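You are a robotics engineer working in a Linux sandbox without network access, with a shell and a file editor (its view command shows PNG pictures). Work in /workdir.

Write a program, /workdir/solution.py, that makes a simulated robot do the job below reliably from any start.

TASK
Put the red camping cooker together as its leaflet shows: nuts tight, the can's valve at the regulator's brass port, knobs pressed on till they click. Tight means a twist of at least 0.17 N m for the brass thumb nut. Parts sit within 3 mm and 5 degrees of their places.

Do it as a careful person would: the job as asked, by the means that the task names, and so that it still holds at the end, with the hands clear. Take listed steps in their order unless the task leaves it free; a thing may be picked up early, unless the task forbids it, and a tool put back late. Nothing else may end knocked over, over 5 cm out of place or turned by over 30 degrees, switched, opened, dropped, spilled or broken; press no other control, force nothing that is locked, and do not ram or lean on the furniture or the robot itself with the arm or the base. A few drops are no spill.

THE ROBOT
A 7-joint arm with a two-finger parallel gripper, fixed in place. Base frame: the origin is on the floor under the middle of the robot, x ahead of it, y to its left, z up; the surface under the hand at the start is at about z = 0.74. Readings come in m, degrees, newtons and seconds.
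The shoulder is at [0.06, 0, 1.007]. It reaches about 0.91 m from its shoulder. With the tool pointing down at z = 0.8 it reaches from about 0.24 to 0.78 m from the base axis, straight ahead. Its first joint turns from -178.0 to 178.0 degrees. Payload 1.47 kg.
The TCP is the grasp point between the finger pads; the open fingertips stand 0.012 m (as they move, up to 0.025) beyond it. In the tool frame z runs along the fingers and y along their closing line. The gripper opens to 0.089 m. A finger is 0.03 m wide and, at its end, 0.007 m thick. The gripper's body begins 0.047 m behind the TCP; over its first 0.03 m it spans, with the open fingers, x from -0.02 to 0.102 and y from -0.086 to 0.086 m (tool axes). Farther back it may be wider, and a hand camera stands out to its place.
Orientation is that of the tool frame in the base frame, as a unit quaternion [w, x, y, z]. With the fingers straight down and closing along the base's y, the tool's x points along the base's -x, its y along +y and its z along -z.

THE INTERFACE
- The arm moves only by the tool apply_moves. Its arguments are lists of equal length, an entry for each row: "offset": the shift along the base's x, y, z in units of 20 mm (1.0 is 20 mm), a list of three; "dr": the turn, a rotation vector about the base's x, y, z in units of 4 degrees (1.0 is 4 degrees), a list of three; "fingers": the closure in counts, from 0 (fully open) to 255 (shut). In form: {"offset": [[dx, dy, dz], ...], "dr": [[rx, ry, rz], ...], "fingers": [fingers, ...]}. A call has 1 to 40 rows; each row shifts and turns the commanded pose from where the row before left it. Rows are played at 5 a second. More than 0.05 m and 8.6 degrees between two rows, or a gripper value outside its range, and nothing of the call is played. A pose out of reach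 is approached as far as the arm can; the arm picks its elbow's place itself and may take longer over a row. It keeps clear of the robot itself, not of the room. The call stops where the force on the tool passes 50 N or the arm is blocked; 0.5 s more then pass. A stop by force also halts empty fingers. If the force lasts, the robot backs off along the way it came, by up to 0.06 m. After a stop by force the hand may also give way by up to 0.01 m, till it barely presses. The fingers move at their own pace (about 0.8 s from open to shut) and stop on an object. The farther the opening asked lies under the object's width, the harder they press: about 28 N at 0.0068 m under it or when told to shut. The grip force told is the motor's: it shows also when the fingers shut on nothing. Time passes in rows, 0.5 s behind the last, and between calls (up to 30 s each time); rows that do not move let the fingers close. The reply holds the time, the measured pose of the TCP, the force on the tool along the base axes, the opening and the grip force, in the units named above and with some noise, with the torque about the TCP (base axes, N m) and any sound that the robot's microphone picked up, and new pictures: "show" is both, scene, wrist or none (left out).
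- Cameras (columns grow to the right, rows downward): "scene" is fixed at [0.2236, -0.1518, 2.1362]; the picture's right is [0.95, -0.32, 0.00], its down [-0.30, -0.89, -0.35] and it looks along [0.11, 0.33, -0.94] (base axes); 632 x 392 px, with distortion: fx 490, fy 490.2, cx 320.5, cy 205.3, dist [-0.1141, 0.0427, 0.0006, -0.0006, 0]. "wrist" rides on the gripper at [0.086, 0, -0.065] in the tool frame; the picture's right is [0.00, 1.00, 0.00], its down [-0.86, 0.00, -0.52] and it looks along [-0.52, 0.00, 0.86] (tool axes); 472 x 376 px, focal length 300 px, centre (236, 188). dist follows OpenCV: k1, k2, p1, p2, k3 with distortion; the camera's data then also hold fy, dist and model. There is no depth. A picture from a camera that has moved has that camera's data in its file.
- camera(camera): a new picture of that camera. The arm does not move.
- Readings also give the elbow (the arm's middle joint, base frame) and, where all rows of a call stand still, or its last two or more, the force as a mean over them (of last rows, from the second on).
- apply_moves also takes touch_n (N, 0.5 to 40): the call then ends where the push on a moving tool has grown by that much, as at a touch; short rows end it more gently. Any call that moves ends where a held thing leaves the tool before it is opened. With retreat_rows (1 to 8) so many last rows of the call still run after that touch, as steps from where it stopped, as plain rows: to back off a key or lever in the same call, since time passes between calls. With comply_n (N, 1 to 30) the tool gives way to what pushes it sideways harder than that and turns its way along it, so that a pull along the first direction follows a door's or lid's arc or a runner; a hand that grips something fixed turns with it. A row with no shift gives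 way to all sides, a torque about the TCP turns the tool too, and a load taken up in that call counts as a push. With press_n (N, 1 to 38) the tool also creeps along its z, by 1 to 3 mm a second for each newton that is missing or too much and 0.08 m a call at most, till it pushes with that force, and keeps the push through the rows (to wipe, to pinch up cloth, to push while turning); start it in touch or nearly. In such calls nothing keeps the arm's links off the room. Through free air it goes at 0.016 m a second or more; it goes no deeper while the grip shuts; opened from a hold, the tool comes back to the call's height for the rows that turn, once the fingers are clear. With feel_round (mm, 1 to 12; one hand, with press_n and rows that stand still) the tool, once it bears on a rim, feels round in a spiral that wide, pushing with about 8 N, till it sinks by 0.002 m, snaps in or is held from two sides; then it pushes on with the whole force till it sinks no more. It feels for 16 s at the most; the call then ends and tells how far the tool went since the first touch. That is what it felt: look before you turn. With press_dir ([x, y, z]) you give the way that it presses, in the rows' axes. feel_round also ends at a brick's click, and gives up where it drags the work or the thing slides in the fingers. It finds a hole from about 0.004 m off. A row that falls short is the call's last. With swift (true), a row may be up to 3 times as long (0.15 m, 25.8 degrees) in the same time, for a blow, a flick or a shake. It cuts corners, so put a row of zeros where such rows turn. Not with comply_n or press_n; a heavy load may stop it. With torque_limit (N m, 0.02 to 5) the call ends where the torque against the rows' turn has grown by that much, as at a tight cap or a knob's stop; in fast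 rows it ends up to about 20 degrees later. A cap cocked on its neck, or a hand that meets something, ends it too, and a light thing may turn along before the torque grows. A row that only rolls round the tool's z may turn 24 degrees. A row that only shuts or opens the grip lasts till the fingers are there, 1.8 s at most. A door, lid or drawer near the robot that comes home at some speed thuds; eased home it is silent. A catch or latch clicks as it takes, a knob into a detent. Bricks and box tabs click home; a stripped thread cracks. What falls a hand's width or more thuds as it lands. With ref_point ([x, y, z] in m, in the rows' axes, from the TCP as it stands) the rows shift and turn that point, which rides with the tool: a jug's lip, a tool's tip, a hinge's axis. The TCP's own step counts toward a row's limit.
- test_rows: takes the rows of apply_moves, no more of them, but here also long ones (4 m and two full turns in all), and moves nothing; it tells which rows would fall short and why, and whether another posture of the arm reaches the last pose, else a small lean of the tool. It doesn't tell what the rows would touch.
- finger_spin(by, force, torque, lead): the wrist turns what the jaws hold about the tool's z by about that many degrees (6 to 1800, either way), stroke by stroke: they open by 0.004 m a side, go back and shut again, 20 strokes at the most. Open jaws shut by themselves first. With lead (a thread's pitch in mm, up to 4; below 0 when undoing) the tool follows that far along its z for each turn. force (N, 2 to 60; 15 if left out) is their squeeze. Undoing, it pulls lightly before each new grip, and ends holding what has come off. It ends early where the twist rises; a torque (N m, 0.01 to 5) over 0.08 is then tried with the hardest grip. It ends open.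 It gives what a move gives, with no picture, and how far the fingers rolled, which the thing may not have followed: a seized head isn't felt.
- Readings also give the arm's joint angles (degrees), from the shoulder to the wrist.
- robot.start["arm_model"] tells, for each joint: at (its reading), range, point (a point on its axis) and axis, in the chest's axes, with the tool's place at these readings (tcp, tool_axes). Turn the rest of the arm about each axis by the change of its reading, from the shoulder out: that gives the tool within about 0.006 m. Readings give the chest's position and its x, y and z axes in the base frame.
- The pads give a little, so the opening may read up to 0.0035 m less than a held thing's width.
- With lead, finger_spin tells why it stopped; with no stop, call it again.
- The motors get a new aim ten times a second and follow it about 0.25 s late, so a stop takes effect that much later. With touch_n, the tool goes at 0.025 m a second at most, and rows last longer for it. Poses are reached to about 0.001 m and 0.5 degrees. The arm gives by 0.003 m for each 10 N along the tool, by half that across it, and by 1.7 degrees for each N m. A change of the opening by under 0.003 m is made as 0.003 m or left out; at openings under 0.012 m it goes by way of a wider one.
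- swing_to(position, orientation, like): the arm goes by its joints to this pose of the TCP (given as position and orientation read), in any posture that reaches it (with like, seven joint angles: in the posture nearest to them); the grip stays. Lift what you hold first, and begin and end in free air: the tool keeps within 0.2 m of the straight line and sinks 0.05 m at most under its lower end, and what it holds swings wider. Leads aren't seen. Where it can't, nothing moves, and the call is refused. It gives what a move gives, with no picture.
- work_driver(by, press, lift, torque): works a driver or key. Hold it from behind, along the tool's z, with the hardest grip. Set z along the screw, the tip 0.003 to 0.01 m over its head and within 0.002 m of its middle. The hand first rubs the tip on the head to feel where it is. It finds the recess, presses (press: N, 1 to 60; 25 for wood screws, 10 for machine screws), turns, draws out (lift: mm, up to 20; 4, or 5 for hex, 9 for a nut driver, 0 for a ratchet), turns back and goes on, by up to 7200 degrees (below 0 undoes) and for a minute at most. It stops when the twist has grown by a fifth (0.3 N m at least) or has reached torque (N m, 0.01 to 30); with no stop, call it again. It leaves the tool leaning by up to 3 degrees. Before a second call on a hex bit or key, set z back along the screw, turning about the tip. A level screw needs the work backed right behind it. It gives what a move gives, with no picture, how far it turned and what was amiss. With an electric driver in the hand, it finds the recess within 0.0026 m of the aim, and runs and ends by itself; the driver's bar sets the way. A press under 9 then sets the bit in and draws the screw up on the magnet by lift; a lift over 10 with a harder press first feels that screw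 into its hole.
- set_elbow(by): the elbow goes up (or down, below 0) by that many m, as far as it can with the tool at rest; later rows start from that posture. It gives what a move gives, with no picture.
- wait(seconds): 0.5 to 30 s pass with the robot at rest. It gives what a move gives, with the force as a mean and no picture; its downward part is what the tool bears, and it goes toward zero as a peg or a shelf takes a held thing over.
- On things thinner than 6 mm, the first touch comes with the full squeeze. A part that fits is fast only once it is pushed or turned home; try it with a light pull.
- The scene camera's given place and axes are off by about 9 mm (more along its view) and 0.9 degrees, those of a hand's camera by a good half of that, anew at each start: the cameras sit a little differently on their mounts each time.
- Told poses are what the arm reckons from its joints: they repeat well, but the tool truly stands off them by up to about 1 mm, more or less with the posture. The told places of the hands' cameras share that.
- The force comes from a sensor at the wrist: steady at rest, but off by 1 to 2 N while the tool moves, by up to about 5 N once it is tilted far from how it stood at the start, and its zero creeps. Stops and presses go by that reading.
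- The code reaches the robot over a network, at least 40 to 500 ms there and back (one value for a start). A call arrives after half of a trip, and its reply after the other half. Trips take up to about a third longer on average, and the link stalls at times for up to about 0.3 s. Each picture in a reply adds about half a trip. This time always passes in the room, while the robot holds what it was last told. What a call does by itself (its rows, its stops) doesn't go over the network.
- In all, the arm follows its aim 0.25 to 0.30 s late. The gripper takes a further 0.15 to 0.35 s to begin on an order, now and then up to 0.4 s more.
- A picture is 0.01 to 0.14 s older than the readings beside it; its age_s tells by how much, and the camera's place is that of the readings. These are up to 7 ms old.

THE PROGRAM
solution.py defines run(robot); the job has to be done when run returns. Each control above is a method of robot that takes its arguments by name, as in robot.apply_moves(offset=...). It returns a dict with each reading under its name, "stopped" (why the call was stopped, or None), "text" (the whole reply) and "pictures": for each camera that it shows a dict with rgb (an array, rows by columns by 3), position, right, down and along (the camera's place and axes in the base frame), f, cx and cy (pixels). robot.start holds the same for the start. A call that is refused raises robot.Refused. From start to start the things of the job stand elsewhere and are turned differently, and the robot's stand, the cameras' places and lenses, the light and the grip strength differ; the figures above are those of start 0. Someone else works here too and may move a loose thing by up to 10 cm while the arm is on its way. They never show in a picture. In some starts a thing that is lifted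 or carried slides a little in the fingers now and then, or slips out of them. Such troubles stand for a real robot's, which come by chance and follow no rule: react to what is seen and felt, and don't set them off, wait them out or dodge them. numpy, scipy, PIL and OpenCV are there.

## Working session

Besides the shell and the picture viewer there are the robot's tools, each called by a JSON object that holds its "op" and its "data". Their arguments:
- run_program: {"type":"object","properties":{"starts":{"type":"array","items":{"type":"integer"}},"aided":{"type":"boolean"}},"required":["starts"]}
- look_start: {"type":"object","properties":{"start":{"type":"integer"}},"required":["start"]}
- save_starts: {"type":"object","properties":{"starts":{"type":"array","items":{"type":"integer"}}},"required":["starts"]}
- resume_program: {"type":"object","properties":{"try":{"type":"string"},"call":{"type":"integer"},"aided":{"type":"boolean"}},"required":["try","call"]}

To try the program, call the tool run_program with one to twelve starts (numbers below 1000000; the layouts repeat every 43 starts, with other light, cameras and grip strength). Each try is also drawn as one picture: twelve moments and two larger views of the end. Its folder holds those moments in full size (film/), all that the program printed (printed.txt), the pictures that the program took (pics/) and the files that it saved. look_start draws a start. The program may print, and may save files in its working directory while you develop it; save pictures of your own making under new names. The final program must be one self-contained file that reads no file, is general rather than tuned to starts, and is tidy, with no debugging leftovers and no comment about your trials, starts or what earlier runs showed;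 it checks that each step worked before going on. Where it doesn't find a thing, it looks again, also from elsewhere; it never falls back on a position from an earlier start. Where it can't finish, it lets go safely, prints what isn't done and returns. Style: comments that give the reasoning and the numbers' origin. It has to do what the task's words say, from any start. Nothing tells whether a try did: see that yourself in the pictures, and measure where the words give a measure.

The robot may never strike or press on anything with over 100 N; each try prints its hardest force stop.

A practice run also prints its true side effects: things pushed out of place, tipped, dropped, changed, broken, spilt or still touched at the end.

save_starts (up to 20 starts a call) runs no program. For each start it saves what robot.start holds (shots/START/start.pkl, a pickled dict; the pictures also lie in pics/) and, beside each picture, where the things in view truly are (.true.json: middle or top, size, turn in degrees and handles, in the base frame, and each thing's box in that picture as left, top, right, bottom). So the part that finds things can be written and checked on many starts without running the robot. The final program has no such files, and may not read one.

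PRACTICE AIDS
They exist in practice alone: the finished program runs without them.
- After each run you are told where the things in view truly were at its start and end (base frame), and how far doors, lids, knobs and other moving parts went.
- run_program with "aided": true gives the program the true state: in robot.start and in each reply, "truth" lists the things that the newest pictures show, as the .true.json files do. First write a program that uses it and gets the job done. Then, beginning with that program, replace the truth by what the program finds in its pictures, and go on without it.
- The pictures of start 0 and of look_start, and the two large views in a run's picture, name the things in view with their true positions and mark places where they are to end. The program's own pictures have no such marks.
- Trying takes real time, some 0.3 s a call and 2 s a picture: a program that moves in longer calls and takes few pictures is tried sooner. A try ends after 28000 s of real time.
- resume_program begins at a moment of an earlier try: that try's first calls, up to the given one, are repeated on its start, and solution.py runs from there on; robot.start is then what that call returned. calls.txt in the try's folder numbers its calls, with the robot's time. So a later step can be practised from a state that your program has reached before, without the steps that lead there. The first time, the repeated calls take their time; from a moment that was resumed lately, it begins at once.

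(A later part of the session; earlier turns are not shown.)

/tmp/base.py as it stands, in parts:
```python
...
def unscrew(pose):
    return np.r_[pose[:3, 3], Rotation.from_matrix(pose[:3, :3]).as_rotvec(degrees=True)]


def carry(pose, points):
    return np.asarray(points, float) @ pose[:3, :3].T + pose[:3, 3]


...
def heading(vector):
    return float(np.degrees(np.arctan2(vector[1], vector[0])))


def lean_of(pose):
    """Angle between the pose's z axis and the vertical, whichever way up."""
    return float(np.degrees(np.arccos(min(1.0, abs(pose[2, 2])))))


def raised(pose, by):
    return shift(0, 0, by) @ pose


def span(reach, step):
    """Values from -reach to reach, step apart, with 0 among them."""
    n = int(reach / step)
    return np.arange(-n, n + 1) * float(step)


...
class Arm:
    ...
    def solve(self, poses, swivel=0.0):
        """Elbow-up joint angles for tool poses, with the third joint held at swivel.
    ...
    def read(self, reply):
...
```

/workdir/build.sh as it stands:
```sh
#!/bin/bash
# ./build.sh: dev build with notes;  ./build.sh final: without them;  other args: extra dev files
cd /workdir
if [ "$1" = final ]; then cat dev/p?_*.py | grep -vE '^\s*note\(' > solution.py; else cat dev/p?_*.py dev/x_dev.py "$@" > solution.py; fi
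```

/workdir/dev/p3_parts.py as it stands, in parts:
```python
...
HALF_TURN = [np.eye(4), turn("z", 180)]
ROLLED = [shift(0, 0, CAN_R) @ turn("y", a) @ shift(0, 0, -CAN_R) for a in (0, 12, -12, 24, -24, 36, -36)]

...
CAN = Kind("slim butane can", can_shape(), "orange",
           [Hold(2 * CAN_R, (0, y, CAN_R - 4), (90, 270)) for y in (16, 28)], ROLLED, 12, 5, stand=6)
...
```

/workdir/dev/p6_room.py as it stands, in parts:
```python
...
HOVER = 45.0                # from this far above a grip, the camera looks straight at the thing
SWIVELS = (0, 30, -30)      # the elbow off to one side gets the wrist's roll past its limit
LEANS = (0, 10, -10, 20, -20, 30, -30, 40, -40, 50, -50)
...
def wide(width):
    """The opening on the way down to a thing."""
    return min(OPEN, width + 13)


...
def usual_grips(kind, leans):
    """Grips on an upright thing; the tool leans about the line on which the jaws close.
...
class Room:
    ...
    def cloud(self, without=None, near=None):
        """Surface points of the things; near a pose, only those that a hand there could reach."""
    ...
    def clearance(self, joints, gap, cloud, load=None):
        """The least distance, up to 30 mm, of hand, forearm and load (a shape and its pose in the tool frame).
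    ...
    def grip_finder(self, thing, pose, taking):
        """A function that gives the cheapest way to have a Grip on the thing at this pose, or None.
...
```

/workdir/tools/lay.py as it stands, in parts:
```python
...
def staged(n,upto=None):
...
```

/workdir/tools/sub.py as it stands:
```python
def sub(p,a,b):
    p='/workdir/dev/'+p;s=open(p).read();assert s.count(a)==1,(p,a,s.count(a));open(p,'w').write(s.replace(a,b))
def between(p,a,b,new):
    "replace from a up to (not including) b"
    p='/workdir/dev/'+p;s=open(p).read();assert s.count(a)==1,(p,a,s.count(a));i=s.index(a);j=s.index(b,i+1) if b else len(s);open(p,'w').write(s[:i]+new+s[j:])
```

```bash
cd /workdir && export OMP_NUM_THREADS=1; cat > /tmp/e.py <<'E'
exec(open('/workdir/tools/lay.py').read())
n=int(sys.argv[1])
room,t,S,tp=staged(n,CAN)
print(unscrew(tp),t.pose[:3,3],heading(t.pose[:3,1]),heading(t.pose[:3,3]))
take=room.grip_finder(t,t.pose,True)
others=room.cloud(t,t.pose)
for g in usual_grips(CAN,LEANS):
    r=take(g)
    hands=np.array(CAN.alike)@g.hand
    best=[]
    for sw in SWIVELS:
        j,m=room.arm.solve(np.vstack([t.pose@hands,raised(t.pose,HOVER)@hands]),sw);m2=np.minimum(m[:7],m[7:])
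        for i in range(7):
            if m2[i]>-8: best.append((sw,i,round(m2[i]),round(min(room.clearance(j[i],gap,c) for gap,c in ((wide(g.width),others),(wide(g.width),carry(t.pose,CAN.shape.skin)))),1), j[i,3].round()))
    if best: print(round(lean_of(g.hand)),g.hand[:3,3].round(),r and round(r.cost,1),[tuple(map(float,b)) for b in best[:6]])
E
python /tmp/e.py 14 | cut -c1-300
```

```text
[573.4 393.6 740.    0.    0.  -45. ] [835. 142. 746.] 77.0 9.651379800550538
0 [-0. 16. 44.] None [(0.0, 4.0, 2.0, 0.5, 52.0), (0.0, 6.0, 19.0, -2.7, 69.0), (30.0, 4.0, 0.0, 0.5, 50.0), (30.0, 6.0, 16.0, -2.7, 66.0), (-30.0, 4.0, 2.0, 0.5, 52.0), (-30.0, 6.0, 21.0, -2.7, 71.0)]
0 [ 0. 16. 44.] None [(0.0, 4.0, 2.0, 0.5, 52.0), (0.0, 6.0, 19.0, -2.7, 69.0), (30.0, 4.0, 0.0, 0.5, 50.0), (30.0, 6.0, 8.0, -2.7, 66.0), (-30.0, 4.0, 2.0, 0.5, 52.0), (-30.0, 6.0, 21.0, -2.7, 71.0)]
0 [-0. 28. 44.] None [(0.0, 4.0, -2.0, 0.5, 48.0), (0.0, 6.0, 16.0, -2.7, 66.0), (30.0, 4.0, -4.0, 0.5, 46.0), (30.0, 6.0, 13.0, -2.7, 63.0), (-30.0, 4.0, -2.0, 0.5, 48.0), (-30.0, 6.0, 18.0, -2.7, 68.0)]
0 [ 0. 28. 44.] None [(0.0, 4.0, -2.0, 0.5, 48.0), (0.0, 6.0, 16.0, -2.7, 66.0), (30.0, 4.0, -4.0, 0.5, 46.0), (30.0, 6.0, 9.0, -2.7, 63.0), (-30.0, 4.0, -2.0, 0.5, 48.0), (-30.0, 6.0, 18.0, -2.7, 68.0)]
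10 [-0. 16. 45.] None [(0.0, 4.0, 12.0, 0.5, 62.0), (0.0, 6.0, 26.0, -2.7, 76.0), (30.0, 4.0, 10.0, 0.5, 60.0), (30.0, 6.0, 21.0, -2.7, 71.0), (-30.0, 4.0, 10.0, 0.5, 60.0), (-30.0, 6.0, 23.0, -2.7, 73.0)]
10 [ 0. 16. 45.] None [(0.0, 6.0, 10.0, -2.7, 60.0), (30.0, 6.0, 7.0, -2.7, 57.0), (-30.0, 6.0, 12.0, -2.7, 62.0)]
10 [-0. 28. 45.] None [(0.0, 4.0, 9.0, 0.5, 59.0), (0.0, 6.0, 23.0, -2.7, 73.0), (30.0, 4.0, 7.0, 0.5, 57.0), (30.0, 6.0, 19.0, -2.7, 69.0), (-30.0, 4.0, 7.0, 0.5, 57.0), (-30.0, 6.0, 21.0, -2.7, 71.0)]
10 [ 0. 28. 45.] None [(0.0, 6.0, 6.0, -2.7, 56.0), (30.0, 6.0, 4.0, -2.7, 54.0), (-30.0, 6.0, 9.0, -2.7, 59.0)]
10 [-0. 16. 45.] None [(0.0, 6.0, 10.0, -2.7, 60.0), (30.0, 6.0, 7.0, -2.7, 57.0), (-30.0, 6.0, 12.0, -2.7, 62.0)]
10 [ 0. 16. 45.] None [(0.0, 4.0, 12.0, 0.5, 62.0), (0.0, 6.0, 26.0, -2.7, 76.0), (30.0, 4.0, 10.0, 0.5, 60.0), (30.0, 6.0, 13.0, -2.7, 71.0), (-30.0, 4.0, 10.0, 0.5, 60.0), (-30.0, 6.0, 23.0, -2.7, 73.0)]
10 [-0. 28. 45.] None [(0.0, 6.0, 6.0, -2.7, 56.0), (30.0, 6.0, 4.0, -2.7, 54.0), (-30.0, 6.0, 9.0, -2.7, 59.0)]
10 [ 0. 28. 45.] None [(0.0, 4.0, 9.0, 0.5, 59.0), (0.0, 6.0, 23.0, -2.7, 73.0), (30.0, 4.0, 7.0, 0.5, 57.0), (30.0, 6.0, 13.0, -2.7, 69.0), (-30.0, 4.0, 7.0, 0.5, 57.0), (-30.0, 6.0, 21.0, -2.7, 71.0)]
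20 [-0. 16. 48.] None [(0.0, 4.0, 17.0, 0.5, 67.0), (0.0, 6.0, 28.0, -2.7, 78.0), (30.0, 4.0, 16.0, 0.5, 66.0), (30.0, 6.0, 25.0, -2.7, 75.0), (-30.0, 4.0, 13.0, 0.5, 63.0), (-30.0, 6.0, 23.0, -2.7, 73.0)]
20 [ 0. 16. 48.] None [(0.0, 6.0, -6.0, -2.7, 44.0), (30.0, 6.0, -8.0, -2.7, 42.0), (-30.0, 6.0, -4.0, -2.7, 46.0)]
20 [-0. 28. 48.] None [(0.0, 4.0, 15.0, 0.5, 65.0), (0.0, 6.0, 26.0, -2.7, 76.0), (30.0, 4.0, 14.0, 0.5, 64.0), (30.0, 6.0, 23.0, -2.7, 73.0), (-30.0, 4.0, 11.0, 0.5, 61.0), (-30.0, 6.0, 21.0, -2.7, 71.0)]
20 [-0. 16. 48.] None [(0.0, 6.0, -6.0, -2.7, 44.0), (30.0, 6.0, -8.0, -2.7, 42.0), (-30.0, 6.0, -4.0, -2.7, 46.0)]
20 [ 0. 16. 48.] None [(0.0, 4.0, 17.0, 0.5, 67.0), (0.0, 6.0, 28.0, -2.7, 78.0), (30.0, 4.0, 16.0, 0.5, 66.0), (30.0, 6.0, 25.0, -2.7, 75.0), (-30.0, 4.0, 13.0, 0.5, 63.0), (-30.0, 6.0, 23.0, -2.7, 73.0)]
20 [ 0. 28. 48.] None [(0.0, 4.0, 15.0, 0.5, 65.0), (0.0, 6.0, 26.0, -2.7, 76.0), (30.0, 4.0, 14.0, 0.5, 64.0), (30.0, 6.0, 23.0, -2.7, 73.0), (-30.0, 4.0, 11.0, 0.5, 61.0), (-30.0, 6.0, 21.0, -2.7, 71.0)]
30 [-0. 12. 48.] None [(0.0, 2.0, -2.0, 5.6, 48.0), (0.0, 4.0, 17.0, 0.5, 67.0), (0.0, 6.0, 24.0, -2.7, 74.0), (30.0, 2.0, -1.0, 5.6, 49.0), (30.0, 4.0, 20.0, 0.5, 70.0), (30.0, 6.0, 31.0, -2.7, 81.0)]
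30 [-0. 24. 48.] None [(0.0, 2.0, -5.0, 6.1, 45.0), (0.0, 4.0, 16.0, 0.5, 66.0), (0.0, 6.0, 23.0, -2.7, 73.0), (30.0, 2.0, -4.0, 6.1, 46.0), (30.0, 4.0, 18.0, 0.5, 68.0), (30.0, 6.0, 29.0, -2.7, 79.0)]
30 [ 0. 12. 48.] None [(0.0, 2.0, -2.0, 5.6, 48.0), (0.0, 4.0, 17.0, 0.5, 67.0), (0.0, 6.0, 24.0, -2.7, 74.0), (30.0, 2.0, -1.0, 5.6, 49.0), (30.0, 4.0, 20.0, 0.5, 70.0), (30.0, 6.0, 31.0, -2.7, 81.0)]
30 [ 0. 24. 48.] None [(0.0, 2.0, -5.0, 6.1, 45.0), (0.0, 4.0, 16.0, 0.5, 66.0), (0.0, 6.0, 23.0, -2.7, 73.0), (30.0, 2.0, -4.0, 6.1, 46.0), (30.0, 4.0, 18.0, 0.5, 68.0), (30.0, 6.0, 29.0, -2.7, 79.0)]
40 [-0.  8. 48.] None [(0.0, 2.0, 0.0, -0.2, 50.0), (0.0, 4.0, 16.0, 0.5, 66.0), (0.0, 6.0, 14.0, -2.7, 73.0), (30.0, 2.0, 2.0, -0.2, 52.0), (30.0, 4.0, 20.0, 0.5, 70.0), (30.0, 6.0, 25.0, -2.7, 76.0)]
40 [-0. 20. 48.] None [(0.0, 2.0, -3.0, 5.3, 47.0), (0.0, 4.0, 14.0, 0.5, 64.0), (0.0, 6.0, 16.0, -2.7, 72.0), (30.0, 2.0, 0.0, 5.3, 50.0), (30.0, 4.0, 18.0, 0.5, 68.0), (30.0, 6.0, 25.0, -2.7, 75.0)]
40 [ 0.  8. 48.] None [(0.0, 2.0, 0.0, -0.2, 50.0), (0.0, 4.0, 16.0, 0.5, 66.0), (0.0, 6.0, 23.0, -2.7, 73.0), (30.0, 2.0, 2.0, -0.2, 52.0), (30.0, 4.0, 20.0, 0.5, 70.0), (30.0, 6.0, 26.0, -2.7, 76.0)]
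40 [ 0. 20. 48.] None [(0.0, 2.0, -3.0, 1.0, 47.0), (0.0, 4.0, 14.0, 0.5, 64.0), (0.0, 6.0, 22.0, -2.7, 72.0), (30.0, 2.0, 0.0, 1.0, 50.0), (30.0, 4.0, 18.0, 0.5, 68.0), (30.0, 6.0, 25.0, -2.7, 75.0)]
50 [-0.  4. 47.] None [(0.0, 2.0, -2.0, -20.2, 48.0), (0.0, 4.0, 13.0, 0.5, 63.0), (0.0, 6.0, 8.0, -2.7, 71.0), (30.0, 2.0, 1.0, -20.2, 51.0), (30.0, 4.0, 16.0, 0.5, 66.0), (30.0, 6.0, 13.0, -2.7, 72.0)]
50 [-0. 16. 47.] None [(0.0, 2.0, -4.0, -13.8, 46.0), (0.0, 4.0, 12.0, 0.5, 62.0), (0.0, 6.0, 8.0, -2.7, 70.0), (30.0, 2.0, -1.0, -13.8, 49.0), (30.0, 4.0, 14.0, 0.5, 64.0), (30.0, 6.0, 14.0, -2.7, 71.0)]
50 [ 0.  4. 47.] None [(0.0, 2.0, -2.0, -20.2, 48.0), (0.0, 4.0, 13.0, -2.7, 63.0), (0.0, 6.0, 21.0, -3.8, 71.0), (30.0, 2.0, 1.0, -20.2, 51.0), (30.0, 4.0, 16.0, -2.7, 66.0), (30.0, 6.0, 22.0, -3.8, 72.0)]
50 [ 0. 16. 47.] None [(0.0, 2.0, -4.0, -13.8, 46.0), (0.0, 4.0, 12.0, -4.1, 62.0), (0.0, 6.0, 20.0, -3.9, 70.0), (30.0, 2.0, -1.0, -13.8, 49.0), (30.0, 4.0, 14.0, -4.1, 64.0), (30.0, 6.0, 21.0, -3.9, 71.0)]
```

{"op": "look_start", "data": {"start": 14}}

```text
t: 0.0
position: [0.2512, 0.3193, 1.077]
orientation: [0.0, -0.001, 1.0, 0.0]
wrist_force: [0.0, 0.0, 0.0]
wrist_torque: [0.0, 0.0, 0.0]
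finger_gap: 0.089
grip_force: 0.0
joint angles: [59.0, -20.7, 0.1, 119.5, 0.0, 81.2, -121.0]
elbow: [0.0321, -0.046, 1.3001]
chest position: [0.0001, -0.0, 1.0069]
chest axes: [[1.0, 0.0004, 0.0], [-0.0004, 1.0, 0.0], [0.0, 0.0, 1.0]]
pictures: runs/034_start14/pics/000_scene.png, runs/034_start14/pics/000_wrist.png
```

```bash
cd /workdir && export OMP_NUM_THREADS=1 OPENBLAS_NUM_THREADS=1; python - <<'E'
exec(open('tools/sub.py').read())
sub('p3_parts.py','for a in (0, 12, -12, 24, -24, 36, -36)]','for a in span(36, 6)]')
E
./build.sh; (python tools/reh.py 2 0 22 > /tmp/r1.txt 2>&1 & python tools/reh.py 2 22 43 > /tmp/r2.txt 2>&1; wait); cat /tmp/r1.txt /tmp/r2.txt | cut -c1-260
```

```text
3 21s {'stop:nut': 1}
4 20s {'stop:nut': 1}
7 21s {'stop:can': 1}
9 20s {'stop:can': 1}
17 20s {'stop:can': 1, 'CLOSEs-10:cover': 1}
18 18s {'stop:regulator': 1}
20 19s {'stop:nut': 1}
26 19s {'stop:nut': 1}
31 19s {'stop:nut': 1}
32 20s {'stop:nut': 1}
```

```bash
cd /workdir && export OMP_NUM_THREADS=1 OPENBLAS_NUM_THREADS=1; cp solution.py /tmp/solution_run35.py; rm -rf /tmp/dev_run35; cp -r dev /tmp/dev_run35; nohup nice python tools/reh.py 3 0 43 move > /tmp/r3.txt 2>&1 &
sleep 3
```

```text
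(no output)
```

{"op": "run_program", "data": {"starts": [75,76,77,79,80,81,83,85,57,60,67,68], "aided": true}}

```text
start 75: the program ran to its end; ended at 1295 s after 663 calls; force stops 0; side effects: none; picture: runs/035_start75/film.png
truly, at the start (base frame, m): red camping cooker middle [0.488, 0.013, 0.784], turned -90.0 degrees; burner body middle [0.655, 0.086, 0.767], turned -14.0 degrees; brass flame ring middle [0.296, 0.11, 0.749], turned -48.0 degrees; black burner top middle [0.291, 0.003, 0.748], turned 102.0 degrees; steel drip plate middle [0.368, 0.28, 0.748], turned -96.0 degrees; wind guard ring middle [0.609, 0.28, 0.754], turned 128.0 degrees; black pan arm middle [0.375, -0.226, 0.774], turned -81.0 degrees; black pan arm middle [0.416, -0.22, 0.774], turned -81.0 degrees; black pan arm middle [0.458, -0.213, 0.774], turned -81.0 degrees; gas regulator middle [0.326, -0.395, 0.767], turned -16.0 degrees; slim butane can middle [0.596, -0.37, 0.771], turned -97.0 degrees; red bay cover middle [0.603, -0.243, 0.753], turned -88.0 degrees; brass thumb nut middle [0.31, -0.097, 0.751], turned -60.0 degrees; brass thumb nut middle [0.26, -0.089, 0.751], turned 81.0 degrees; black gas knob middle [0.428, -0.373, 0.75], turned -94.0 degrees; blue lock knob middle [0.411, -0.444, 0.752], turned 14.0 degrees
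truly, at the end (base frame, m): red camping cooker middle [0.487, 0.014, 0.784], turned -90.0 degrees; burner body middle [0.504, 0.058, 0.797], turned -15.0 degrees; black burner top middle [0.506, 0.058, 0.837], turned -124.0 degrees; steel drip plate middle [0.504, 0.058, 0.824], turned -90.0 degrees; wind guard ring middle [0.504, 0.059, 0.833], turned 174.0 degrees; black pan arm middle [0.55, 0.012, 0.841], turned -46.0 degrees; black pan arm middle [0.551, 0.104, 0.841], turned 44.0 degrees; black pan arm middle [0.458, 0.105, 0.841], turned 134.0 degrees; black pan arm middle [0.459, 0.012, 0.841], turned -136.0 degrees; red bay cover middle [0.506, -0.087, 0.822], turned -90.0 degrees; brass thumb nut middle [0.505, 0.131, 0.83], turned -36.0 degrees; brass thumb nut middle [0.504, -0.015, 0.83], turned 106.0 degrees; black gas knob middle [0.391, -0.086, 0.826], turned -65.0 degrees; orange spark button middle [0.392, 0.114, 0.825], turned 156.0 degrees; blue lock knob middle [0.391, -0.006, 0.828], turned -76.0 degrees; pan arm holder middle [0.395, -0.226, 0.752], turned -81.0 degrees
The cooker is put together.

start 76: the program ran to its end; ended at 1283 s after 603 calls; force stops 0; side effects: none; picture: runs/035_start76/film.png
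truly, at the start (base frame, m): red camping cooker middle [0.552, -0.064, 0.784], turned -84.0 degrees; burner body middle [0.542, 0.182, 0.767], turned -104.0 degrees; brass flame ring middle [0.356, 0.065, 0.749], turned -98.0 degrees; black burner top middle [0.301, -0.043, 0.748], turned -68.0 degrees; steel drip plate middle [0.366, 0.233, 0.748], turned 159.0 degrees; wind guard ring middle [0.657, 0.263, 0.754], turned -79.0 degrees; black pan arm middle [0.326, -0.281, 0.774], turned -86.0 degrees; black pan arm middle [0.368, -0.278, 0.774], turned -86.0 degrees; black pan arm middle [0.41, -0.274, 0.774], turned -86.0 degrees; black pan arm middle [0.452, -0.271, 0.774], turned -86.0 degrees; gas regulator middle [0.309, -0.415, 0.767], turned 115.0 degrees; slim butane can middle [0.534, -0.468, 0.771], turned -84.0 degrees; red bay cover middle [0.592, -0.326, 0.753], turned -86.0 degrees; brass thumb nut middle [0.318, -0.193, 0.751], turned -103.0 degrees; brass thumb nut middle [0.27, -0.192, 0.751], turned 122.0 degrees; black gas knob middle [0.367, -0.433, 0.75], turned -170.0 degrees
truly, at the end (base frame, m): red camping cooker middle [0.551, -0.063, 0.784], turned -84.0 degrees; burner body middle [0.564, -0.017, 0.797], turned -126.0 degrees; steel drip plate middle [0.564, -0.016, 0.824], turned 96.0 degrees; wind guard ring middle [0.565, -0.016, 0.833], turned -147.0 degrees; black pan arm middle [0.513, 0.025, 0.841], turned 141.0 degrees; black pan arm middle [0.523, -0.067, 0.841], turned -129.0 degrees; red bay cover middle [0.581, -0.159, 0.822], turned -83.0 degrees; brass thumb nut middle [0.556, 0.056, 0.83], turned -75.0 degrees; brass thumb nut middle [0.571, -0.089, 0.83], turned 147.0 degrees; black gas knob middle [0.467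, -0.173, 0.826], turned -135.0 degrees; orange spark button middle [0.445, 0.026, 0.825], turned 114.0 degrees; blue lock knob middle [0.458, -0.093, 0.828], turned -165.0 degrees; pan arm holder middle [0.39, -0.279, 0.752], turned -85.0 degrees; cooker leaflet middle [0.817, -0.075, 0.873], turned -92.0 degrees; cartridge rest middle [0.543, -0.467, 0.746], turned -84.0 degrees
The cooker is put together.

start 77: the program ran to its end; ended at 515 s after 216 calls; force stops 0; side effects: none; picture: runs/035_start77/film.png
truly, at the start (base frame, m): red camping cooker middle [0.376, 0.396, 0.784], turned -46.0 degrees; burner body middle [0.307, 0.677, 0.767], turned 43.0 degrees; brass flame ring middle [0.238, 0.535, 0.749], turned 37.0 degrees; black burner top middle [0.17, 0.349, 0.748], turned -19.0 degrees; steel drip plate middle [0.024, 0.531, 0.748], turned -135.0 degrees; wind guard ring middle [0.239, 0.784, 0.754], turned 113.0 degrees; black pan arm middle [0.394, 0.126, 0.774], turned -43.0 degrees; black pan arm middle [0.423, 0.157, 0.774], turned -43.0 degrees; black pan arm middle [0.451, 0.187, 0.774], turned -43.0 degrees; black pan arm middle [0.48, 0.218, 0.774], turned -43.0 degrees; gas regulator middle [0.452, 0.064, 0.767], turned 142.0 degrees; slim butane can middle [0.658, 0.236, 0.771], turned -42.0 degrees; red bay cover middle [0.599, 0.319, 0.753], turned -45.0 degrees; brass thumb nut middle [0.237, 0.239, 0.751], turned -173.0 degrees; brass thumb nut middle [0.322, 0.24, 0.751], turned -52.0 degrees; black gas knob middle [0.497, 0.097, 0.75], turned -61.0 degrees
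truly, at the end (base frame, m): red camping cooker middle [0.376, 0.396, 0.784], turned -46.0 degrees; burner body middle [0.356, 0.44, 0.797], turned 27.0 degrees; brass flame ring middle [0.238, 0.535, 0.749], turned 37.0 degrees; black burner top middle [0.17, 0.349, 0.749], turned -19.0 degrees; steel drip plate middle [0.357, 0.44, 0.824], turned 135.0 degrees; wind guard ring middle [0.239, 0.784, 0.754], turned 113.0 degrees; black pan arm middle [0.394, 0.126, 0.774], turned -43.0 degrees; black pan arm middle [0.423, 0.157, 0.774], turned -43.0 degrees; black pan arm middle [0.451, 0.187, 0.774], turned -43.0 degrees; black pan arm middle [0.48, 0.218, 0.774], turned -43.0 degrees; gas regulator middle [0.452, 0.064, 0.767], turned 142.0 degrees; slim butane can middle [0.658, 0.236, 0.771], turned -42.0 degrees; red bay cover middle [0.599, 0.319, 0.753], turned -45.0 degrees; brass thumb nut middle [0.305, 0.492, 0.83], turned 178.0 degrees; brass thumb nut middle [0.183, 0.31, 0.752], turned 133.0 degrees; black gas knob middle [0.497, 0.097, 0.75], turned -61.0 degrees
Stopped because there is no room to set the fallen brass thumb nut upright. Not done: brass thumb nut, brass flame ring, black burner top, wind guard ring, black pan arm, black pan arm, black pan arm, black pan arm, gas regulator, slim butane can, red bay cover, orange spark button, blue lock knob, black gas knob

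start 79: the program ran to its end; ended at 1301 s after 592 calls; force stops 0; side effects: none; picture: runs/035_start79/film.png
truly, at the start (base frame, m): red camping cooker middle [0.505, -0.07, 0.784], turned -90.0 degrees; burner body middle [0.673, -0.136, 0.767], turned -133.0 degrees; brass flame ring middle [0.3, 0.059, 0.749], turned -124.0 degrees; black burner top middle [0.313, -0.031, 0.748], turned -97.0 degrees; steel drip plate middle [0.369, 0.232, 0.748], turned -112.0 degrees; wind guard ring middle [0.577, 0.166, 0.754], turned -162.0 degrees; black pan arm middle [0.303, -0.271, 0.774], turned -89.0 degrees; black pan arm middle [0.345, -0.27, 0.774], turned -89.0 degrees; black pan arm middle [0.387, -0.27, 0.774], turned -89.0 degrees; black pan arm middle [0.429, -0.27, 0.774], turned -89.0 degrees; gas regulator middle [0.303, -0.394, 0.767], turned 5.0 degrees; slim butane can middle [0.519, -0.394, 0.771], turned -91.0 degrees; red bay cover middle [0.604, -0.29, 0.753], turned -92.0 degrees; brass thumb nut middle [0.262, -0.16, 0.751], turned 80.0 degrees; brass thumb nut middle [0.341, -0.142, 0.751], turned -103.0 degrees; black gas knob middle [0.372, -0.414, 0.75], turned -111.0 degrees
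truly, at the end (base frame, m): red camping cooker middle [0.505, -0.07, 0.784], turned -90.0 degrees; burner body middle [0.522, -0.025, 0.797], turned -134.0 degrees; black burner top middle [0.522, -0.026, 0.837], turned 37.0 degrees; steel drip plate middle [0.522, -0.025, 0.824], turned -90.0 degrees; wind guard ring middle [0.523, -0.025, 0.833], turned -177.0 degrees; black pan arm middle [0.568, -0.072, 0.841], turned -45.0 degrees; black pan arm middle [0.476, 0.02, 0.841], turned 135.0 degrees; black pan arm middle [0.476, -0.071, 0.841], turned -135.0 degrees; red bay cover middle [0.526, -0.17, 0.822], turned -90.0 degrees; brass thumb nut middle [0.522, -0.098, 0.83], turned 97.0 degrees; brass thumb nut middle [0.522, 0.048, 0.83], turned 51.0 degrees; black gas knob middle [0.409, -0.17, 0.826], turned -53.0 degrees; blue lock knob middle [0.409, -0.09, 0.828], turned -47.0 degrees; pan arm holder middle [0.366, -0.273, 0.752], turned -90.0 degrees; cartridge rest middle [0.528, -0.394, 0.746], turned -91.0 degrees; cooker leaflet middle [0.824, -0.07, 0.873], turned -90.0 degrees
The cooker is put together.

start 80: the program ran to its end; ended at 1305 s after 598 calls; force stops 0; side effects: none; picture: runs/035_start80/film.png
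truly, at the start (base frame, m): red camping cooker middle [0.505, -0.12, 0.784], turned -90.0 degrees; burner body middle [0.672, 0.066, 0.767], turned 103.0 degrees; brass flame ring middle [0.293, -0.008, 0.749], turned 48.0 degrees; black burner top middle [0.32, -0.095, 0.748], turned -90.0 degrees; steel drip plate middle [0.38, 0.173, 0.748], turned -93.0 degrees; wind guard ring middle [0.568, 0.184, 0.754], turned -41.0 degrees; black pan arm middle [0.31, -0.334, 0.774], turned -94.0 degrees; black pan arm middle [0.352, -0.336, 0.774], turned -94.0 degrees; black pan arm middle [0.394, -0.339, 0.774], turned -94.0 degrees; black pan arm middle [0.436, -0.342, 0.774], turned -94.0 degrees; slim butane can middle [0.607, -0.453, 0.771], turned -98.0 degrees; red bay cover middle [0.615, -0.327, 0.753], turned -91.0 degrees; brass thumb nut middle [0.278, -0.165, 0.751], turned 62.0 degrees; brass thumb nut middle [0.251, -0.328, 0.751], turned 30.0 degrees; black gas knob middle [0.369, -0.425, 0.75], turned -100.0 degrees; orange spark button middle [0.286, -0.253, 0.748], turned -45.0 degrees
truly, at the end (base frame, m): red camping cooker middle [0.505, -0.12, 0.784], turned -90.0 degrees; burner body middle [0.522, -0.075, 0.797], turned 88.0 degrees; black burner top middle [0.524, -0.075, 0.837], turned 45.0 degrees; steel drip plate middle [0.522, -0.076, 0.824], turned -90.0 degrees; wind guard ring middle [0.522, -0.075, 0.833], turned -133.0 degrees; black pan arm middle [0.568, -0.122, 0.841], turned -45.0 degrees; black pan arm middle [0.568, -0.03, 0.841], turned 45.0 degrees; black pan arm middle [0.476, -0.03, 0.841], turned 135.0 degrees; black pan arm middle [0.476, -0.122, 0.841], turned -135.0 degrees; red bay cover middle [0.524, -0.218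, 0.822], turned -90.0 degrees; brass thumb nut middle [0.522, -0.002, 0.83], turned 81.0 degrees; brass thumb nut middle [0.522, -0.148, 0.83], turned 66.0 degrees; black gas knob middle [0.409, -0.22, 0.826], turned -70.0 degrees; orange spark button middle [0.409, -0.02, 0.825], turned 1.0 degrees; blue lock knob middle [0.409, -0.14, 0.828], turned -84.0 degrees; pan arm holder middle [0.372, -0.34, 0.752], turned -94.0 degrees
The cooker is put together.

start 81: the program ran to its end; ended at 1486 s after 615 calls; force stops 0; side effects: none; picture: runs/035_start81/film.png
truly, at the start (base frame, m): red camping cooker middle [0.499, 0.335, 0.784], turned -51.0 degrees; burner body middle [0.408, 0.554, 0.767], turned -54.0 degrees; brass flame ring middle [0.249, 0.284, 0.749], turned -70.0 degrees; black burner top middle [0.306, 0.203, 0.748], turned -26.0 degrees; steel drip plate middle [0.175, 0.439, 0.748], turned -40.0 degrees; wind guard ring middle [0.305, 0.629, 0.754], turned -65.0 degrees; black pan arm middle [0.498, 0.028, 0.774], turned -45.0 degrees; black pan arm middle [0.528, 0.058, 0.774], turned -45.0 degrees; black pan arm middle [0.557, 0.088, 0.774], turned -45.0 degrees; black pan arm middle [0.587, 0.117, 0.774], turned -45.0 degrees; gas regulator middle [0.569, -0.065, 0.767], turned 154.0 degrees; slim butane can middle [0.827, 0.132, 0.771], turned -35.0 degrees; red bay cover middle [0.71, 0.198, 0.753], turned -44.0 degrees; brass thumb nut middle [0.484, 0.117, 0.751], turned -60.0 degrees; brass thumb nut middle [0.429, 0.074, 0.751], turned 124.0 degrees; black gas knob middle [0.631, 0.005, 0.75], turned -75.0 degrees
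truly, at the end (base frame, m): red camping cooker middle [0.499, 0.335, 0.784], turned -51.0 degrees; burner body middle [0.483, 0.381, 0.797], turned -76.0 degrees; black burner top middle [0.482, 0.382, 0.837], turned -62.0 degrees; steel drip plate middle [0.484, 0.38, 0.824], turned -51.0 degrees; wind guard ring middle [0.484, 0.381, 0.833], turned -42.0 degrees; black pan arm middle [0.549, 0.374, 0.841], turned -5.0 degrees; black pan arm middle [0.49, 0.446, 0.841], turned 84.0 degrees; black pan arm middle [0.418, 0.387, 0.841], turned 175.0 degrees; black pan arm middle [0.477, 0.316, 0.841], turned -95.0 degrees; red bay cover middle [0.578, 0.271, 0.822], turned -51.0 degrees; brass thumb nut middle [0.53, 0.324, 0.83], turned -68.0 degrees; brass thumb nut middle [0.437, 0.437, 0.83], turned 151.0 degrees; black gas knob middle [0.487, 0.197, 0.826], turned -50.0 degrees; orange spark button middle [0.361, 0.352, 0.825], turned -98.0 degrees; blue lock knob middle [0.437, 0.259, 0.828], turned -158.0 degrees; pan arm holder middle [0.545, 0.071, 0.752], turned -45.0 degrees
The cooker is put together.

start 83: the program ran to its end; ended at 1290 s after 628 calls; force stops 0; side effects: none; picture: runs/035_start83/film.png
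truly, at the start (base frame, m): red camping cooker middle [0.459, 0.377, 0.784], turned -54.0 degrees; burner body middle [0.343, 0.584, 0.767], turned -152.0 degrees; brass flame ring middle [0.26, 0.299, 0.749], turned -52.0 degrees; black burner top middle [0.293, 0.23, 0.748], turned -45.0 degrees; steel drip plate middle [0.114, 0.461, 0.748], turned -77.0 degrees; wind guard ring middle [0.321, 0.746, 0.754], turned 76.0 degrees; black pan arm middle [0.472, 0.059, 0.774], turned -48.0 degrees; black pan arm middle [0.503, 0.087, 0.774], turned -48.0 degrees; black pan arm middle [0.534, 0.116, 0.774], turned -48.0 degrees; black pan arm middle [0.566, 0.144, 0.774], turned -48.0 degrees; gas regulator middle [0.614, -0.012, 0.767], turned 23.0 degrees; slim butane can middle [0.696, 0.1, 0.771], turned -55.0 degrees; red bay cover middle [0.67, 0.248, 0.753], turned -45.0 degrees; brass thumb nut middle [0.401, 0.087, 0.751], turned 130.0 degrees; brass thumb nut middle [0.365, 0.189, 0.751], turned 154.0 degrees; black gas knob middle [0.575, 0.035, 0.75], turned -46.0 degrees
truly, at the end (base frame, m): red camping cooker middle [0.459, 0.378, 0.784], turned -54.0 degrees; steel drip plate middle [0.447, 0.424, 0.824], turned -53.0 degrees; wind guard ring middle [0.448, 0.425, 0.833], turned 36.0 degrees; black pan arm middle [0.512, 0.414, 0.841], turned -9.0 degrees; black pan arm middle [0.457, 0.488, 0.841], turned 81.0 degrees; red bay cover middle [0.535, 0.31, 0.822], turned -54.0 degrees; brass thumb nut middle [0.49, 0.365, 0.83], turned -139.0 degrees; black gas knob middle [0.441, 0.24, 0.826], turned -10.0 degrees; blue lock knob middle [0.394, 0.304, 0.828], turned -23.0 degrees; pan arm holder middle [0.52, 0.099, 0.752], turned -48.0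 degrees; cartridge rest middle [0.703, 0.105, 0.746], turned -55.0 degrees
The cooker is put together.

start 85: the program ran to its end; ended at 1283 s after 596 calls; force stops 0; side effects: none; picture: runs/035_start85/film.png
truly, at the start (base frame, m): red camping cooker middle [0.504, -0.115, 0.784], turned -98.0 degrees; burner body middle [0.517, 0.18, 0.767], turned 89.0 degrees; brass flame ring middle [0.286, -0.01, 0.749], turned -91.0 degrees; black burner top middle [0.302, -0.097, 0.748], turned 114.0 degrees; steel drip plate middle [0.366, 0.174, 0.748], turned -88.0 degrees; wind guard ring middle [0.644, 0.19, 0.754], turned 150.0 degrees; black pan arm middle [0.322, -0.332, 0.774], turned -90.0 degrees; black pan arm middle [0.364, -0.332, 0.774], turned -90.0 degrees; black pan arm middle [0.406, -0.332, 0.774], turned -90.0 degrees; black pan arm middle [0.448, -0.332, 0.774], turned -90.0 degrees; gas regulator middle [0.432, -0.421, 0.767], turned -115.0 degrees; slim butane can middle [0.585, -0.482, 0.771], turned -52.0 degrees; red bay cover middle [0.599, -0.348, 0.753], turned -90.0 degrees; brass thumb nut middle [0.281, -0.184, 0.751], turned -110.0 degrees; brass thumb nut middle [0.333, -0.177, 0.751], turned -126.0 degrees; black gas knob middle [0.312, -0.411, 0.75], turned -125.0 degrees
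truly, at the end (base frame, m): red camping cooker middle [0.504, -0.115, 0.784], turned -98.0 degrees; burner body middle [0.528, -0.072, 0.797], turned 66.0 degrees; black burner top middle [0.529, -0.071, 0.837], turned -179.0 degrees; steel drip plate middle [0.527, -0.073, 0.824], turned -97.0 degrees; wind guard ring middle [0.528, -0.074, 0.833], turned 98.0 degrees; black pan arm middle [0.568, -0.125, 0.841], turned -53.0 degrees; black pan arm middle [0.476, -0.113, 0.841], turned -143.0 degrees; red bay cover middle [0.51, -0.216, 0.822], turned -98.0 degrees; brass thumb nut middle [0.517, -0.145, 0.83], turned -104.0 degrees; black gas knob middle [0.396, -0.201, 0.826], turned -58.0 degrees; blue lock knob middle [0.406, -0.122, 0.828], turned 152.0 degrees; pan arm holder middle [0.384, -0.335, 0.752], turned -90.0 degrees; cooker leaflet middle [0.809, -0.12, 0.873], turned -90.0 degrees; cartridge rest middle [0.592, -0.477, 0.746], turned -53.0 degrees
The cooker is put together.

start 57: the program ran to its end; ended at 598 s after 276 calls; force stops 0; side effects: none; picture: runs/035_start57/film.png
truly, at the start (base frame, m): red camping cooker middle [0.54, 0.376, 0.784], turned -42.0 degrees; burner body middle [0.472, 0.599, 0.767], turned -178.0 degrees; brass flame ring middle [0.302, 0.307, 0.749], turned -46.0 degrees; black burner top middle [0.356, 0.217, 0.748], turned -6.0 degrees; steel drip plate middle [0.217, 0.471, 0.748], turned 70.0 degrees; wind guard ring middle [0.369, 0.691, 0.754], turned 147.0 degrees; black pan arm middle [0.526, 0.062, 0.774], turned -46.0 degrees; black pan arm middle [0.556, 0.091, 0.774], turned -46.0 degrees; black pan arm middle [0.586, 0.12, 0.774], turned -46.0 degrees; black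 pan arm middle [0.617, 0.149, 0.774], turned -46.0 degrees; gas regulator middle [0.731, 0.026, 0.767], turned -41.0 degrees; slim butane can middle [0.835, 0.141, 0.771], turned -13.0 degrees; red bay cover middle [0.74, 0.245, 0.753], turned -41.0 degrees; brass thumb nut middle [0.513, 0.172, 0.751], turned 42.0 degrees; brass thumb nut middle [0.425, 0.146, 0.751], turned 29.0 degrees; black gas knob middle [0.575, -0.022, 0.75], turned -57.0 degrees
truly, at the end (base frame, m): red camping cooker middle [0.54, 0.377, 0.784], turned -43.0 degrees; burner body middle [0.519, 0.42, 0.797], turned 154.0 degrees; brass flame ring middle [0.302, 0.307, 0.749], turned -46.0 degrees; black burner top middle [0.356, 0.217, 0.748], turned -6.0 degrees; steel drip plate middle [0.519, 0.42, 0.824], turned -43.0 degrees; wind guard ring middle [0.369, 0.691, 0.754], turned 147.0 degrees; black pan arm middle [0.526, 0.062, 0.774], turned -46.0 degrees; black pan arm middle [0.556, 0.091, 0.774], turned -46.0 degrees; black pan arm middle [0.586, 0.12, 0.774], turned -46.0 degrees; black pan arm middle [0.617, 0.149, 0.774], turned -46.0 degrees; gas regulator middle [0.731, 0.026, 0.767], turned -41.0 degrees; slim butane can middle [0.835, 0.141, 0.771], turned -13.0 degrees; red bay cover middle [0.74, 0.245, 0.753], turned -41.0 degrees; brass thumb nut middle [0.532, 0.184, 0.752], turned -47.0 degrees; black gas knob middle [0.575, -0.022, 0.75], turned -57.0 degrees; orange spark button middle [0.674, -0.02, 0.748], turned -173.0 degrees
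Stopped because the brass thumb nut was not found. Not done: brass thumb nut, brass flame ring, black burner top, wind guard ring, black pan arm, black pan arm, black pan arm, black pan arm, gas regulator, slim butane can, red bay cover, orange spark button, blue lock knob, black gas knob

start 60: the program ran to its end; ended at 1285 s after 624 calls; force stops 0; side effects: none; picture: runs/035_start60/film.png
truly, at the start (base frame, m): red camping cooker middle [0.528, 0.291, 0.784], turned -39.0 degrees; burner body middle [0.437, 0.519, 0.767], turned 79.0 degrees; brass flame ring middle [0.411, 0.055, 0.749], turned -174.0 degrees; black burner top middle [0.333, 0.176, 0.748], turned 62.0 degrees; steel drip plate middle [0.278, 0.436, 0.748], turned 42.0 degrees; wind guard ring middle [0.369, 0.613, 0.754], turned -40.0 degrees; black pan arm middle [0.552, -0.004, 0.774], turned -43.0 degrees; black pan arm middle [0.581, 0.027, 0.774], turned -43.0 degrees; black pan arm middle [0.61, 0.058, 0.774], turned -43.0 degrees; black pan arm middle [0.638, 0.088, 0.774], turned -43.0 degrees; gas regulator middle [0.63, -0.11, 0.767], turned 38.0 degrees; slim butane can middle [0.865, 0.106, 0.771], turned -46.0 degrees; red bay cover middle [0.797, 0.221, 0.753], turned -43.0 degrees; brass thumb nut middle [0.442, 0.131, 0.751], turned -81.0 degrees; brass thumb nut middle [0.498, -0.086, 0.751], turned 19.0 degrees; black gas knob middle [0.673, -0.051, 0.75], turned -6.0 degrees
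truly, at the end (base frame, m): red camping cooker middle [0.528, 0.29, 0.784], turned -39.0 degrees; burner body middle [0.504, 0.331, 0.797], turned 55.0 degrees; black burner top middle [0.504, 0.331, 0.837], turned 99.0 degrees; steel drip plate middle [0.504, 0.333, 0.824], turned -39.0 degrees; wind guard ring middle [0.505, 0.333, 0.833], turned 174.0 degrees; black pan arm middle [0.569, 0.339, 0.841], turned 6.0 degrees; black pan arm middle [0.497, 0.397, 0.841], turned 96.0 degrees; black pan arm middle [0.439, 0.326, 0.841], turned -174.0 degrees; black pan arm middle [0.511, 0.268, 0.841], turned -84.0 degrees; red bay cover middle [0.619, 0.244, 0.822], turned -39.0 degrees; brass thumb nut middle [0.447, 0.378, 0.83], turned -76.0 degrees; brass thumb nut middle [0.56, 0.286, 0.83], turned 61.0 degrees; black gas knob middle [0.545, 0.153, 0.826], turned 45.0 degrees; orange spark button middle [0.39, 0.279, 0.825], turned -121.0 degrees; blue lock knob middle [0.483, 0.203, 0.828], turned -87.0 degrees; pan arm holder middle [0.597, 0.04, 0.752], turned -43.0 degrees
The cooker is put together.

start 67: the program ran to its end; ended at 1361 s after 634 calls; force stops 0; side effects: none; picture: runs/035_start67/film.png
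truly, at the start (base frame, m): red camping cooker middle [0.383, 0.42, 0.784], turned -46.0 degrees; burner body middle [0.223, 0.635, 0.767], turned -41.0 degrees; brass flame ring middle [0.167, 0.363, 0.749], turned 117.0 degrees; black burner top middle [0.233, 0.26, 0.748], turned 71.0 degrees; steel drip plate middle [0.085, 0.508, 0.748], turned -126.0 degrees; wind guard ring middle [0.319, 0.681, 0.754], turned -57.0 degrees; black pan arm middle [0.398, 0.14, 0.774], turned -49.0 degrees; black pan arm middle [0.43, 0.167, 0.774], turned -49.0 degrees; black pan arm middle [0.462, 0.195, 0.774], turned -49.0 degrees; black pan arm middle [0.494, 0.222, 0.774], turned -49.0 degrees; gas regulator middle [0.475, 0.006, 0.767], turned -54.0 degrees; slim butane can middle [0.681, 0.23, 0.771], turned -56.0 degrees; red bay cover middle [0.592, 0.321, 0.753], turned -42.0 degrees; brass thumb nut middle [0.326, 0.126, 0.751], turned 36.0 degrees; brass thumb nut middle [0.307, 0.185, 0.751], turned 102.0 degrees; black gas knob middle [0.459, 0.077, 0.75], turned -52.0 degrees
truly, at the end (base frame, m): red camping cooker middle [0.383, 0.42, 0.784], turned -46.0 degrees; burner body middle [0.363, 0.464, 0.797], turned -58.0 degrees; black burner top middle [0.363, 0.465, 0.837], turned 26.0 degrees; steel drip plate middle [0.364, 0.464, 0.824], turned 134.0 degrees; wind guard ring middle [0.364, 0.465, 0.833], turned 152.0 degrees; black pan arm middle [0.429, 0.463, 0.841], turned -1.0 degrees; black pan arm middle [0.365, 0.529, 0.841], turned 89.0 degrees; black pan arm middle [0.299, 0.465, 0.841], turned 179.0 degrees; black pan arm middle [0.363, 0.399, 0.841], turned -91.0 degrees; red bay cover middle [0.467, 0.363, 0.822], turned -46.0 degrees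; brass thumb nut middle [0.414, 0.411, 0.83], turned 29.0 degrees; brass thumb nut middle [0.312, 0.516, 0.83], turned 121.0 degrees; black gas knob middle [0.384, 0.281, 0.826], turned -23.0 degrees; orange spark button middle [0.244, 0.424, 0.825], turned -52.0 degrees; blue lock knob middle [0.328, 0.338, 0.828], turned -68.0 degrees; pan arm holder middle [0.447, 0.178, 0.752], turned -49.0 degrees
The cooker is put together.

start 68: the program ran to its end; ended at 1440 s after 687 calls; force stops 0; side effects: none; picture: runs/035_start68/film.png
truly, at the start (base frame, m): red camping cooker middle [0.526, 0.414, 0.784], turned -46.0 degrees; burner body middle [0.426, 0.611, 0.767], turned -133.0 degrees; brass flame ring middle [0.308, 0.359, 0.749], turned 101.0 degrees; black burner top middle [0.411, 0.288, 0.748], turned 121.0 degrees; steel drip plate middle [0.216, 0.537, 0.748], turned 162.0 degrees; wind guard ring middle [0.315, 0.738, 0.754], turned 157.0 degrees; black pan arm middle [0.533, 0.134, 0.774], turned -45.0 degrees; black pan arm middle [0.563, 0.164, 0.774], turned -45.0 degrees; black pan arm middle [0.593, 0.194, 0.774], turned -45.0 degrees; black pan arm middle [0.622, 0.224, 0.774], turned -45.0 degrees; gas regulator middle [0.634, 0.057, 0.767], turned 161.0 degrees; slim butane can middle [0.801, 0.164, 0.771], turned -50.0 degrees; red bay cover middle [0.779, 0.329, 0.753], turned -53.0 degrees; brass thumb nut middle [0.375, 0.231, 0.751], turned -21.0 degrees; brass thumb nut middle [0.458, 0.229, 0.751], turned -17.0 degrees; black gas knob middle [0.697, 0.18, 0.75], turned -163.0 degrees
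truly, at the end (base frame, m): red camping cooker middle [0.526, 0.414, 0.784], turned -46.0 degrees; burner body middle [0.508, 0.459, 0.797], turned -149.0 degrees; black burner top middle [0.508, 0.458, 0.837], turned -76.0 degrees; steel drip plate middle [0.508, 0.459, 0.824], turned 133.0 degrees; wind guard ring middle [0.507, 0.458, 0.833], turned 45.0 degrees; black pan arm middle [0.573, 0.457, 0.841], turned -1.0 degrees; black pan arm middle [0.51, 0.525, 0.841], turned 89.0 degrees; black pan arm middle [0.442, 0.461, 0.841], turned 179.0 degrees; black pan arm middle [0.506, 0.394, 0.841], turned -91.0 degrees; red bay cover middle [0.609, 0.356, 0.822], turned -46.0 degrees; brass thumb nut middle [0.558, 0.405, 0.83], turned -18.0 degrees; brass thumb nut middle [0.457, 0.511, 0.83], turned 133.0 degrees; black gas knob middle [0.526, 0.275, 0.826], turned -147.0 degrees; orange spark button middle [0.388, 0.42, 0.825], turned 6.0 degrees; blue lock knob middle [0.471, 0.333, 0.828], turned 170.0 degrees; pan arm holder middle [0.579, 0.176, 0.752], turned -45.0 degrees
The cooker is put together.
```

```bash
cd /workdir; cat tools/sum.sh; tools/sum.sh 35 170 6 | cut -c1-200; echo; grep -n "" runs/035_start77/notes.txt | tail -32 | cut -c1-220
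```

```text
#!/bin/bash
# sum.sh RUN: unusual events per start
for d in /workdir/runs/$(printf %03d $1)_start*; do echo "== ${d##*_} $(tail -1 $d/notes.txt) minfound $(grep ' sits ' $d/notes.txt | awk '{print $NF}' | sort | head -1)"; grep -E "TROUBLE|SEATED|early|DROPPED|SHIFTED" $d/notes.txt | sed -E 's/ +/ /g; s/-0\. /0. /g; s/; the commanded pose is now the measured one//; s/stopped in row [0-9]+: //' | cut -c1-${2:-130} | head -${3:-8}; done
== start57 t=598 cpu 54.316328229 minfound 0.76
 t=438 TROUBLE the brass thumb nut did not come up
 t=584 TROUBLE the brass thumb nut was not found
== start60 t=1285 cpu 63.295173814 minfound 0.66
== start67 t=1361 cpu 64.959445468 minfound 0.68
 t=172 TROUBLE the steel drip plate did not come up
== start68 t=1440 cpu 71.443320071 minfound 0.75
 t=116 TROUBLE the burner body is not where it was
 t=800 TROUBLE the arm found no clear way to a pose
 t=1208 TROUBLE the cooker is not where it was
== start75 t=1295 cpu 70.008771499 minfound 0.65
 t=171 TROUBLE the steel drip plate is not where it was
 t=508 SHIFTED [0. 3. 0. 0. 0. 0.] 0.36
 t=731 SHIFTED [ 0. -1. 0. 0. 0. 0.] 0.29
 t=985 SHIFTED [ 2. 1. 0. 0. 0. 0.5] 0.46
 t=1061 SHIFTED [-1. -2. 0. 0. 0. 0.5] 0.61
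 t=1101 SHIFTED [ 1. 1. 0. 0. 0. -0.5] 0.53
== start76 t=1283 cpu 62.104110864 minfound 0.57
 t=967 SHIFTED [-1.1 -0.9 0. 0. 0. 0. ] 0.46
 t=1093 SHIFTED [ 0.2 2. 0. 0. 0. 0. ] 0.42
== start77 t=514 cpu 55.059388456 minfound 0.63
 t=167 SHIFTED [-2.1 -3.6 0. 0. 0. 2. ] 0.24
 t=167 TROUBLE the cooker is not where it was
 t=479 TROUBLE a swing was stopped: the held thing left the tool
 t=480 DROPPED brass thumb nut [320.6 237.5 850. ] T[-137.6 72.5 -109. ] tilt90/0
 t=499 TROUBLE there is no room to set the fallen brass thumb nut upright
== start79 t=1301 cpu 60.501734511 minfound 0.76
== start80 t=1305 cpu 61.604921152 minfound 0.69
== start81 t=1486 cpu 62.624551611 minfound 0.69
 t=471 TROUBLE the brass thumb nut has moved away
 t=1290 SHIFTED [-0.3 2.8 0. 0. 0. 0.5] 0.51
== start83 t=1290 cpu 64.318993147 minfound 0.68
 t=424 TROUBLE the brass thumb nut has moved away
== start85 t=1283 cpu 61.1760456 minfound 0.70

60:  [29] t=233 refit steel drip plate d=[-0.3  0.8  0.6 -0.2  0.1  0.1] f=0.69 gap=88.7 T[-0.1  0.2 -0.9] tilt0/0 yaw0
61:  t=233 sits steel drip plate [-0.8  0.4  0.6 -0.2 -0.1  0.1] 0.69
62:  t=233 way brass thumb nut 0 0 0.88 0.23 False
63:  [30] t=241 refit brass thumb nut d=[ 0.5  0.5 -0.3 -0.  -0.   0. ] f=0.77 gap=37.6 T[-0.2  0.4  0.3] tilt0/0
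64:  [31] t=246 refit brass thumb nut d=[-0.1 -0.1  0.  -0.   0.  -0. ] f=0.76 gap=37.6 T[-0.1  0.5  0.3] tilt0/0
65:  [32] t=246 refit brass thumb nut d=[ 0.1  0.1  0.1 -0.   0.   0. ] f=0.77 gap=37.6 T[-0.2  0.4  0.2] tilt0/0
66:  [33] t=248 held brass thumb nut d=[-0.6  0.3  0.   0.   0.3 -0.4] f=0.00 gap=24.8 T[0.4 0.2 0.2] tilt0/0
67:  [34] t=256 held brass thumb nut d=[ 0.  -0.6  0.6  0.  -0.   0. ] f=0.52 gap=24.8 T[ 0.1  0.2 -0.2] tilt0/0
68:  [35] t=256 refit red camping cooker d=[ 0.3  0.1 -0.   0.   0.   0. ] f=0.76 gap=24.8 T[-0.2  0.9 -0.3] tilt0/0 yaw-1
69:  [36] t=258 held brass thumb nut d=[-0.1 -0.5 -0.5  0.  -0.   0. ] f=0.72 gap=24.8 T[-0.1  0.7  0.5] tilt1/0
70:  [37] t=258 refit red camping cooker d=[ 0. -0. -0.  0.  0.  0.] f=0.74 gap=24.8 T[-0.3  0.9 -0.3] tilt0/0 yaw-1
71:  t=262 lowered [-0.5 -0.5  5.8] [ 0.   0.1 -0.4] stopped in row 8: the force on the tool changed by as much a
72:  t=290 spin 857.20 None None 360.00 [12.6  8.6]
73:  t=320 spin 857.00 None None 360.00 [18.3 10.6]
74:  t=349 spin 855.40 None None 360.00 [21.4 12. ]
75:  t=379 spin 853.90 None None 360.00 [23.  13.5]
76:  t=408 spin 852.70 None None 360.00 [23.6 14.4]
77:  t=438 spin 851.30 None None 360.00 [23.7 15.7]
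78:  t=451 spin 851.40 the twist at the wrist rose to the torque asked for None 10.00 [20.1 37.9]
79:  [38] t=460 refit red camping cooker d=[ 0.4 -0.1  0.  -0.   0.   0. ] f=0.70 gap=38.1 T[-0.6  0.  -0.3] tilt0/0 yaw-1
80:  [39] t=460 refit brass thumb nut d=[-0.3  0.2 -0.3 -1.3 -1.3 -0. ] f=0.71 gap=38.1 T[-0.2  0.8  0.6] tilt0/2
81:  t=460 sits brass thumb nut [-0.7 -0.1 -0.4  0.  -1.8 -0. ] 0.71
82:  t=460 way brass thumb nut 0 0 2.48 0.25 False
83:  [40] t=467 refit brass thumb nut d=[-1.1 -1.9  0.   0.  -0.  -0. ] f=0.62 gap=38.1 T[ 1.6  2.4 -0. ] tilt0/0
84:  [41] t=473 refit brass thumb nut d=[-0. -0.  0.  0. -0.  0.] f=0.69 gap=38.1 T[ 1.6  2.5 -0. ] tilt0/0
85:  [42] t=475 held brass thumb nut d=[-0.  -0.1 -0.  -0.1  0.2 -0.1] f=0.00 gap=24.8 T[ 1.6  1.6 -0. ] tilt1/0
86:  t=479 heard thud
87:  t=479 TROUBLE a swing was stopped: the held thing left the tool; the commanded pose is now the measured one
88:  t=480 DROPPED brass thumb nut [320.6 237.5 850. ] T[-137.6   72.5 -109. ] tilt90/0
89:  found brass thumb nut [191.1 317.6 752.2] m=0.50 T[ 0.1 -0.2 -0.2] tilt90/90
90:  t=499 TROUBLE there is no room to set the fallen brass thumb nut upright
91:t=514 cpu 55.059388456
```

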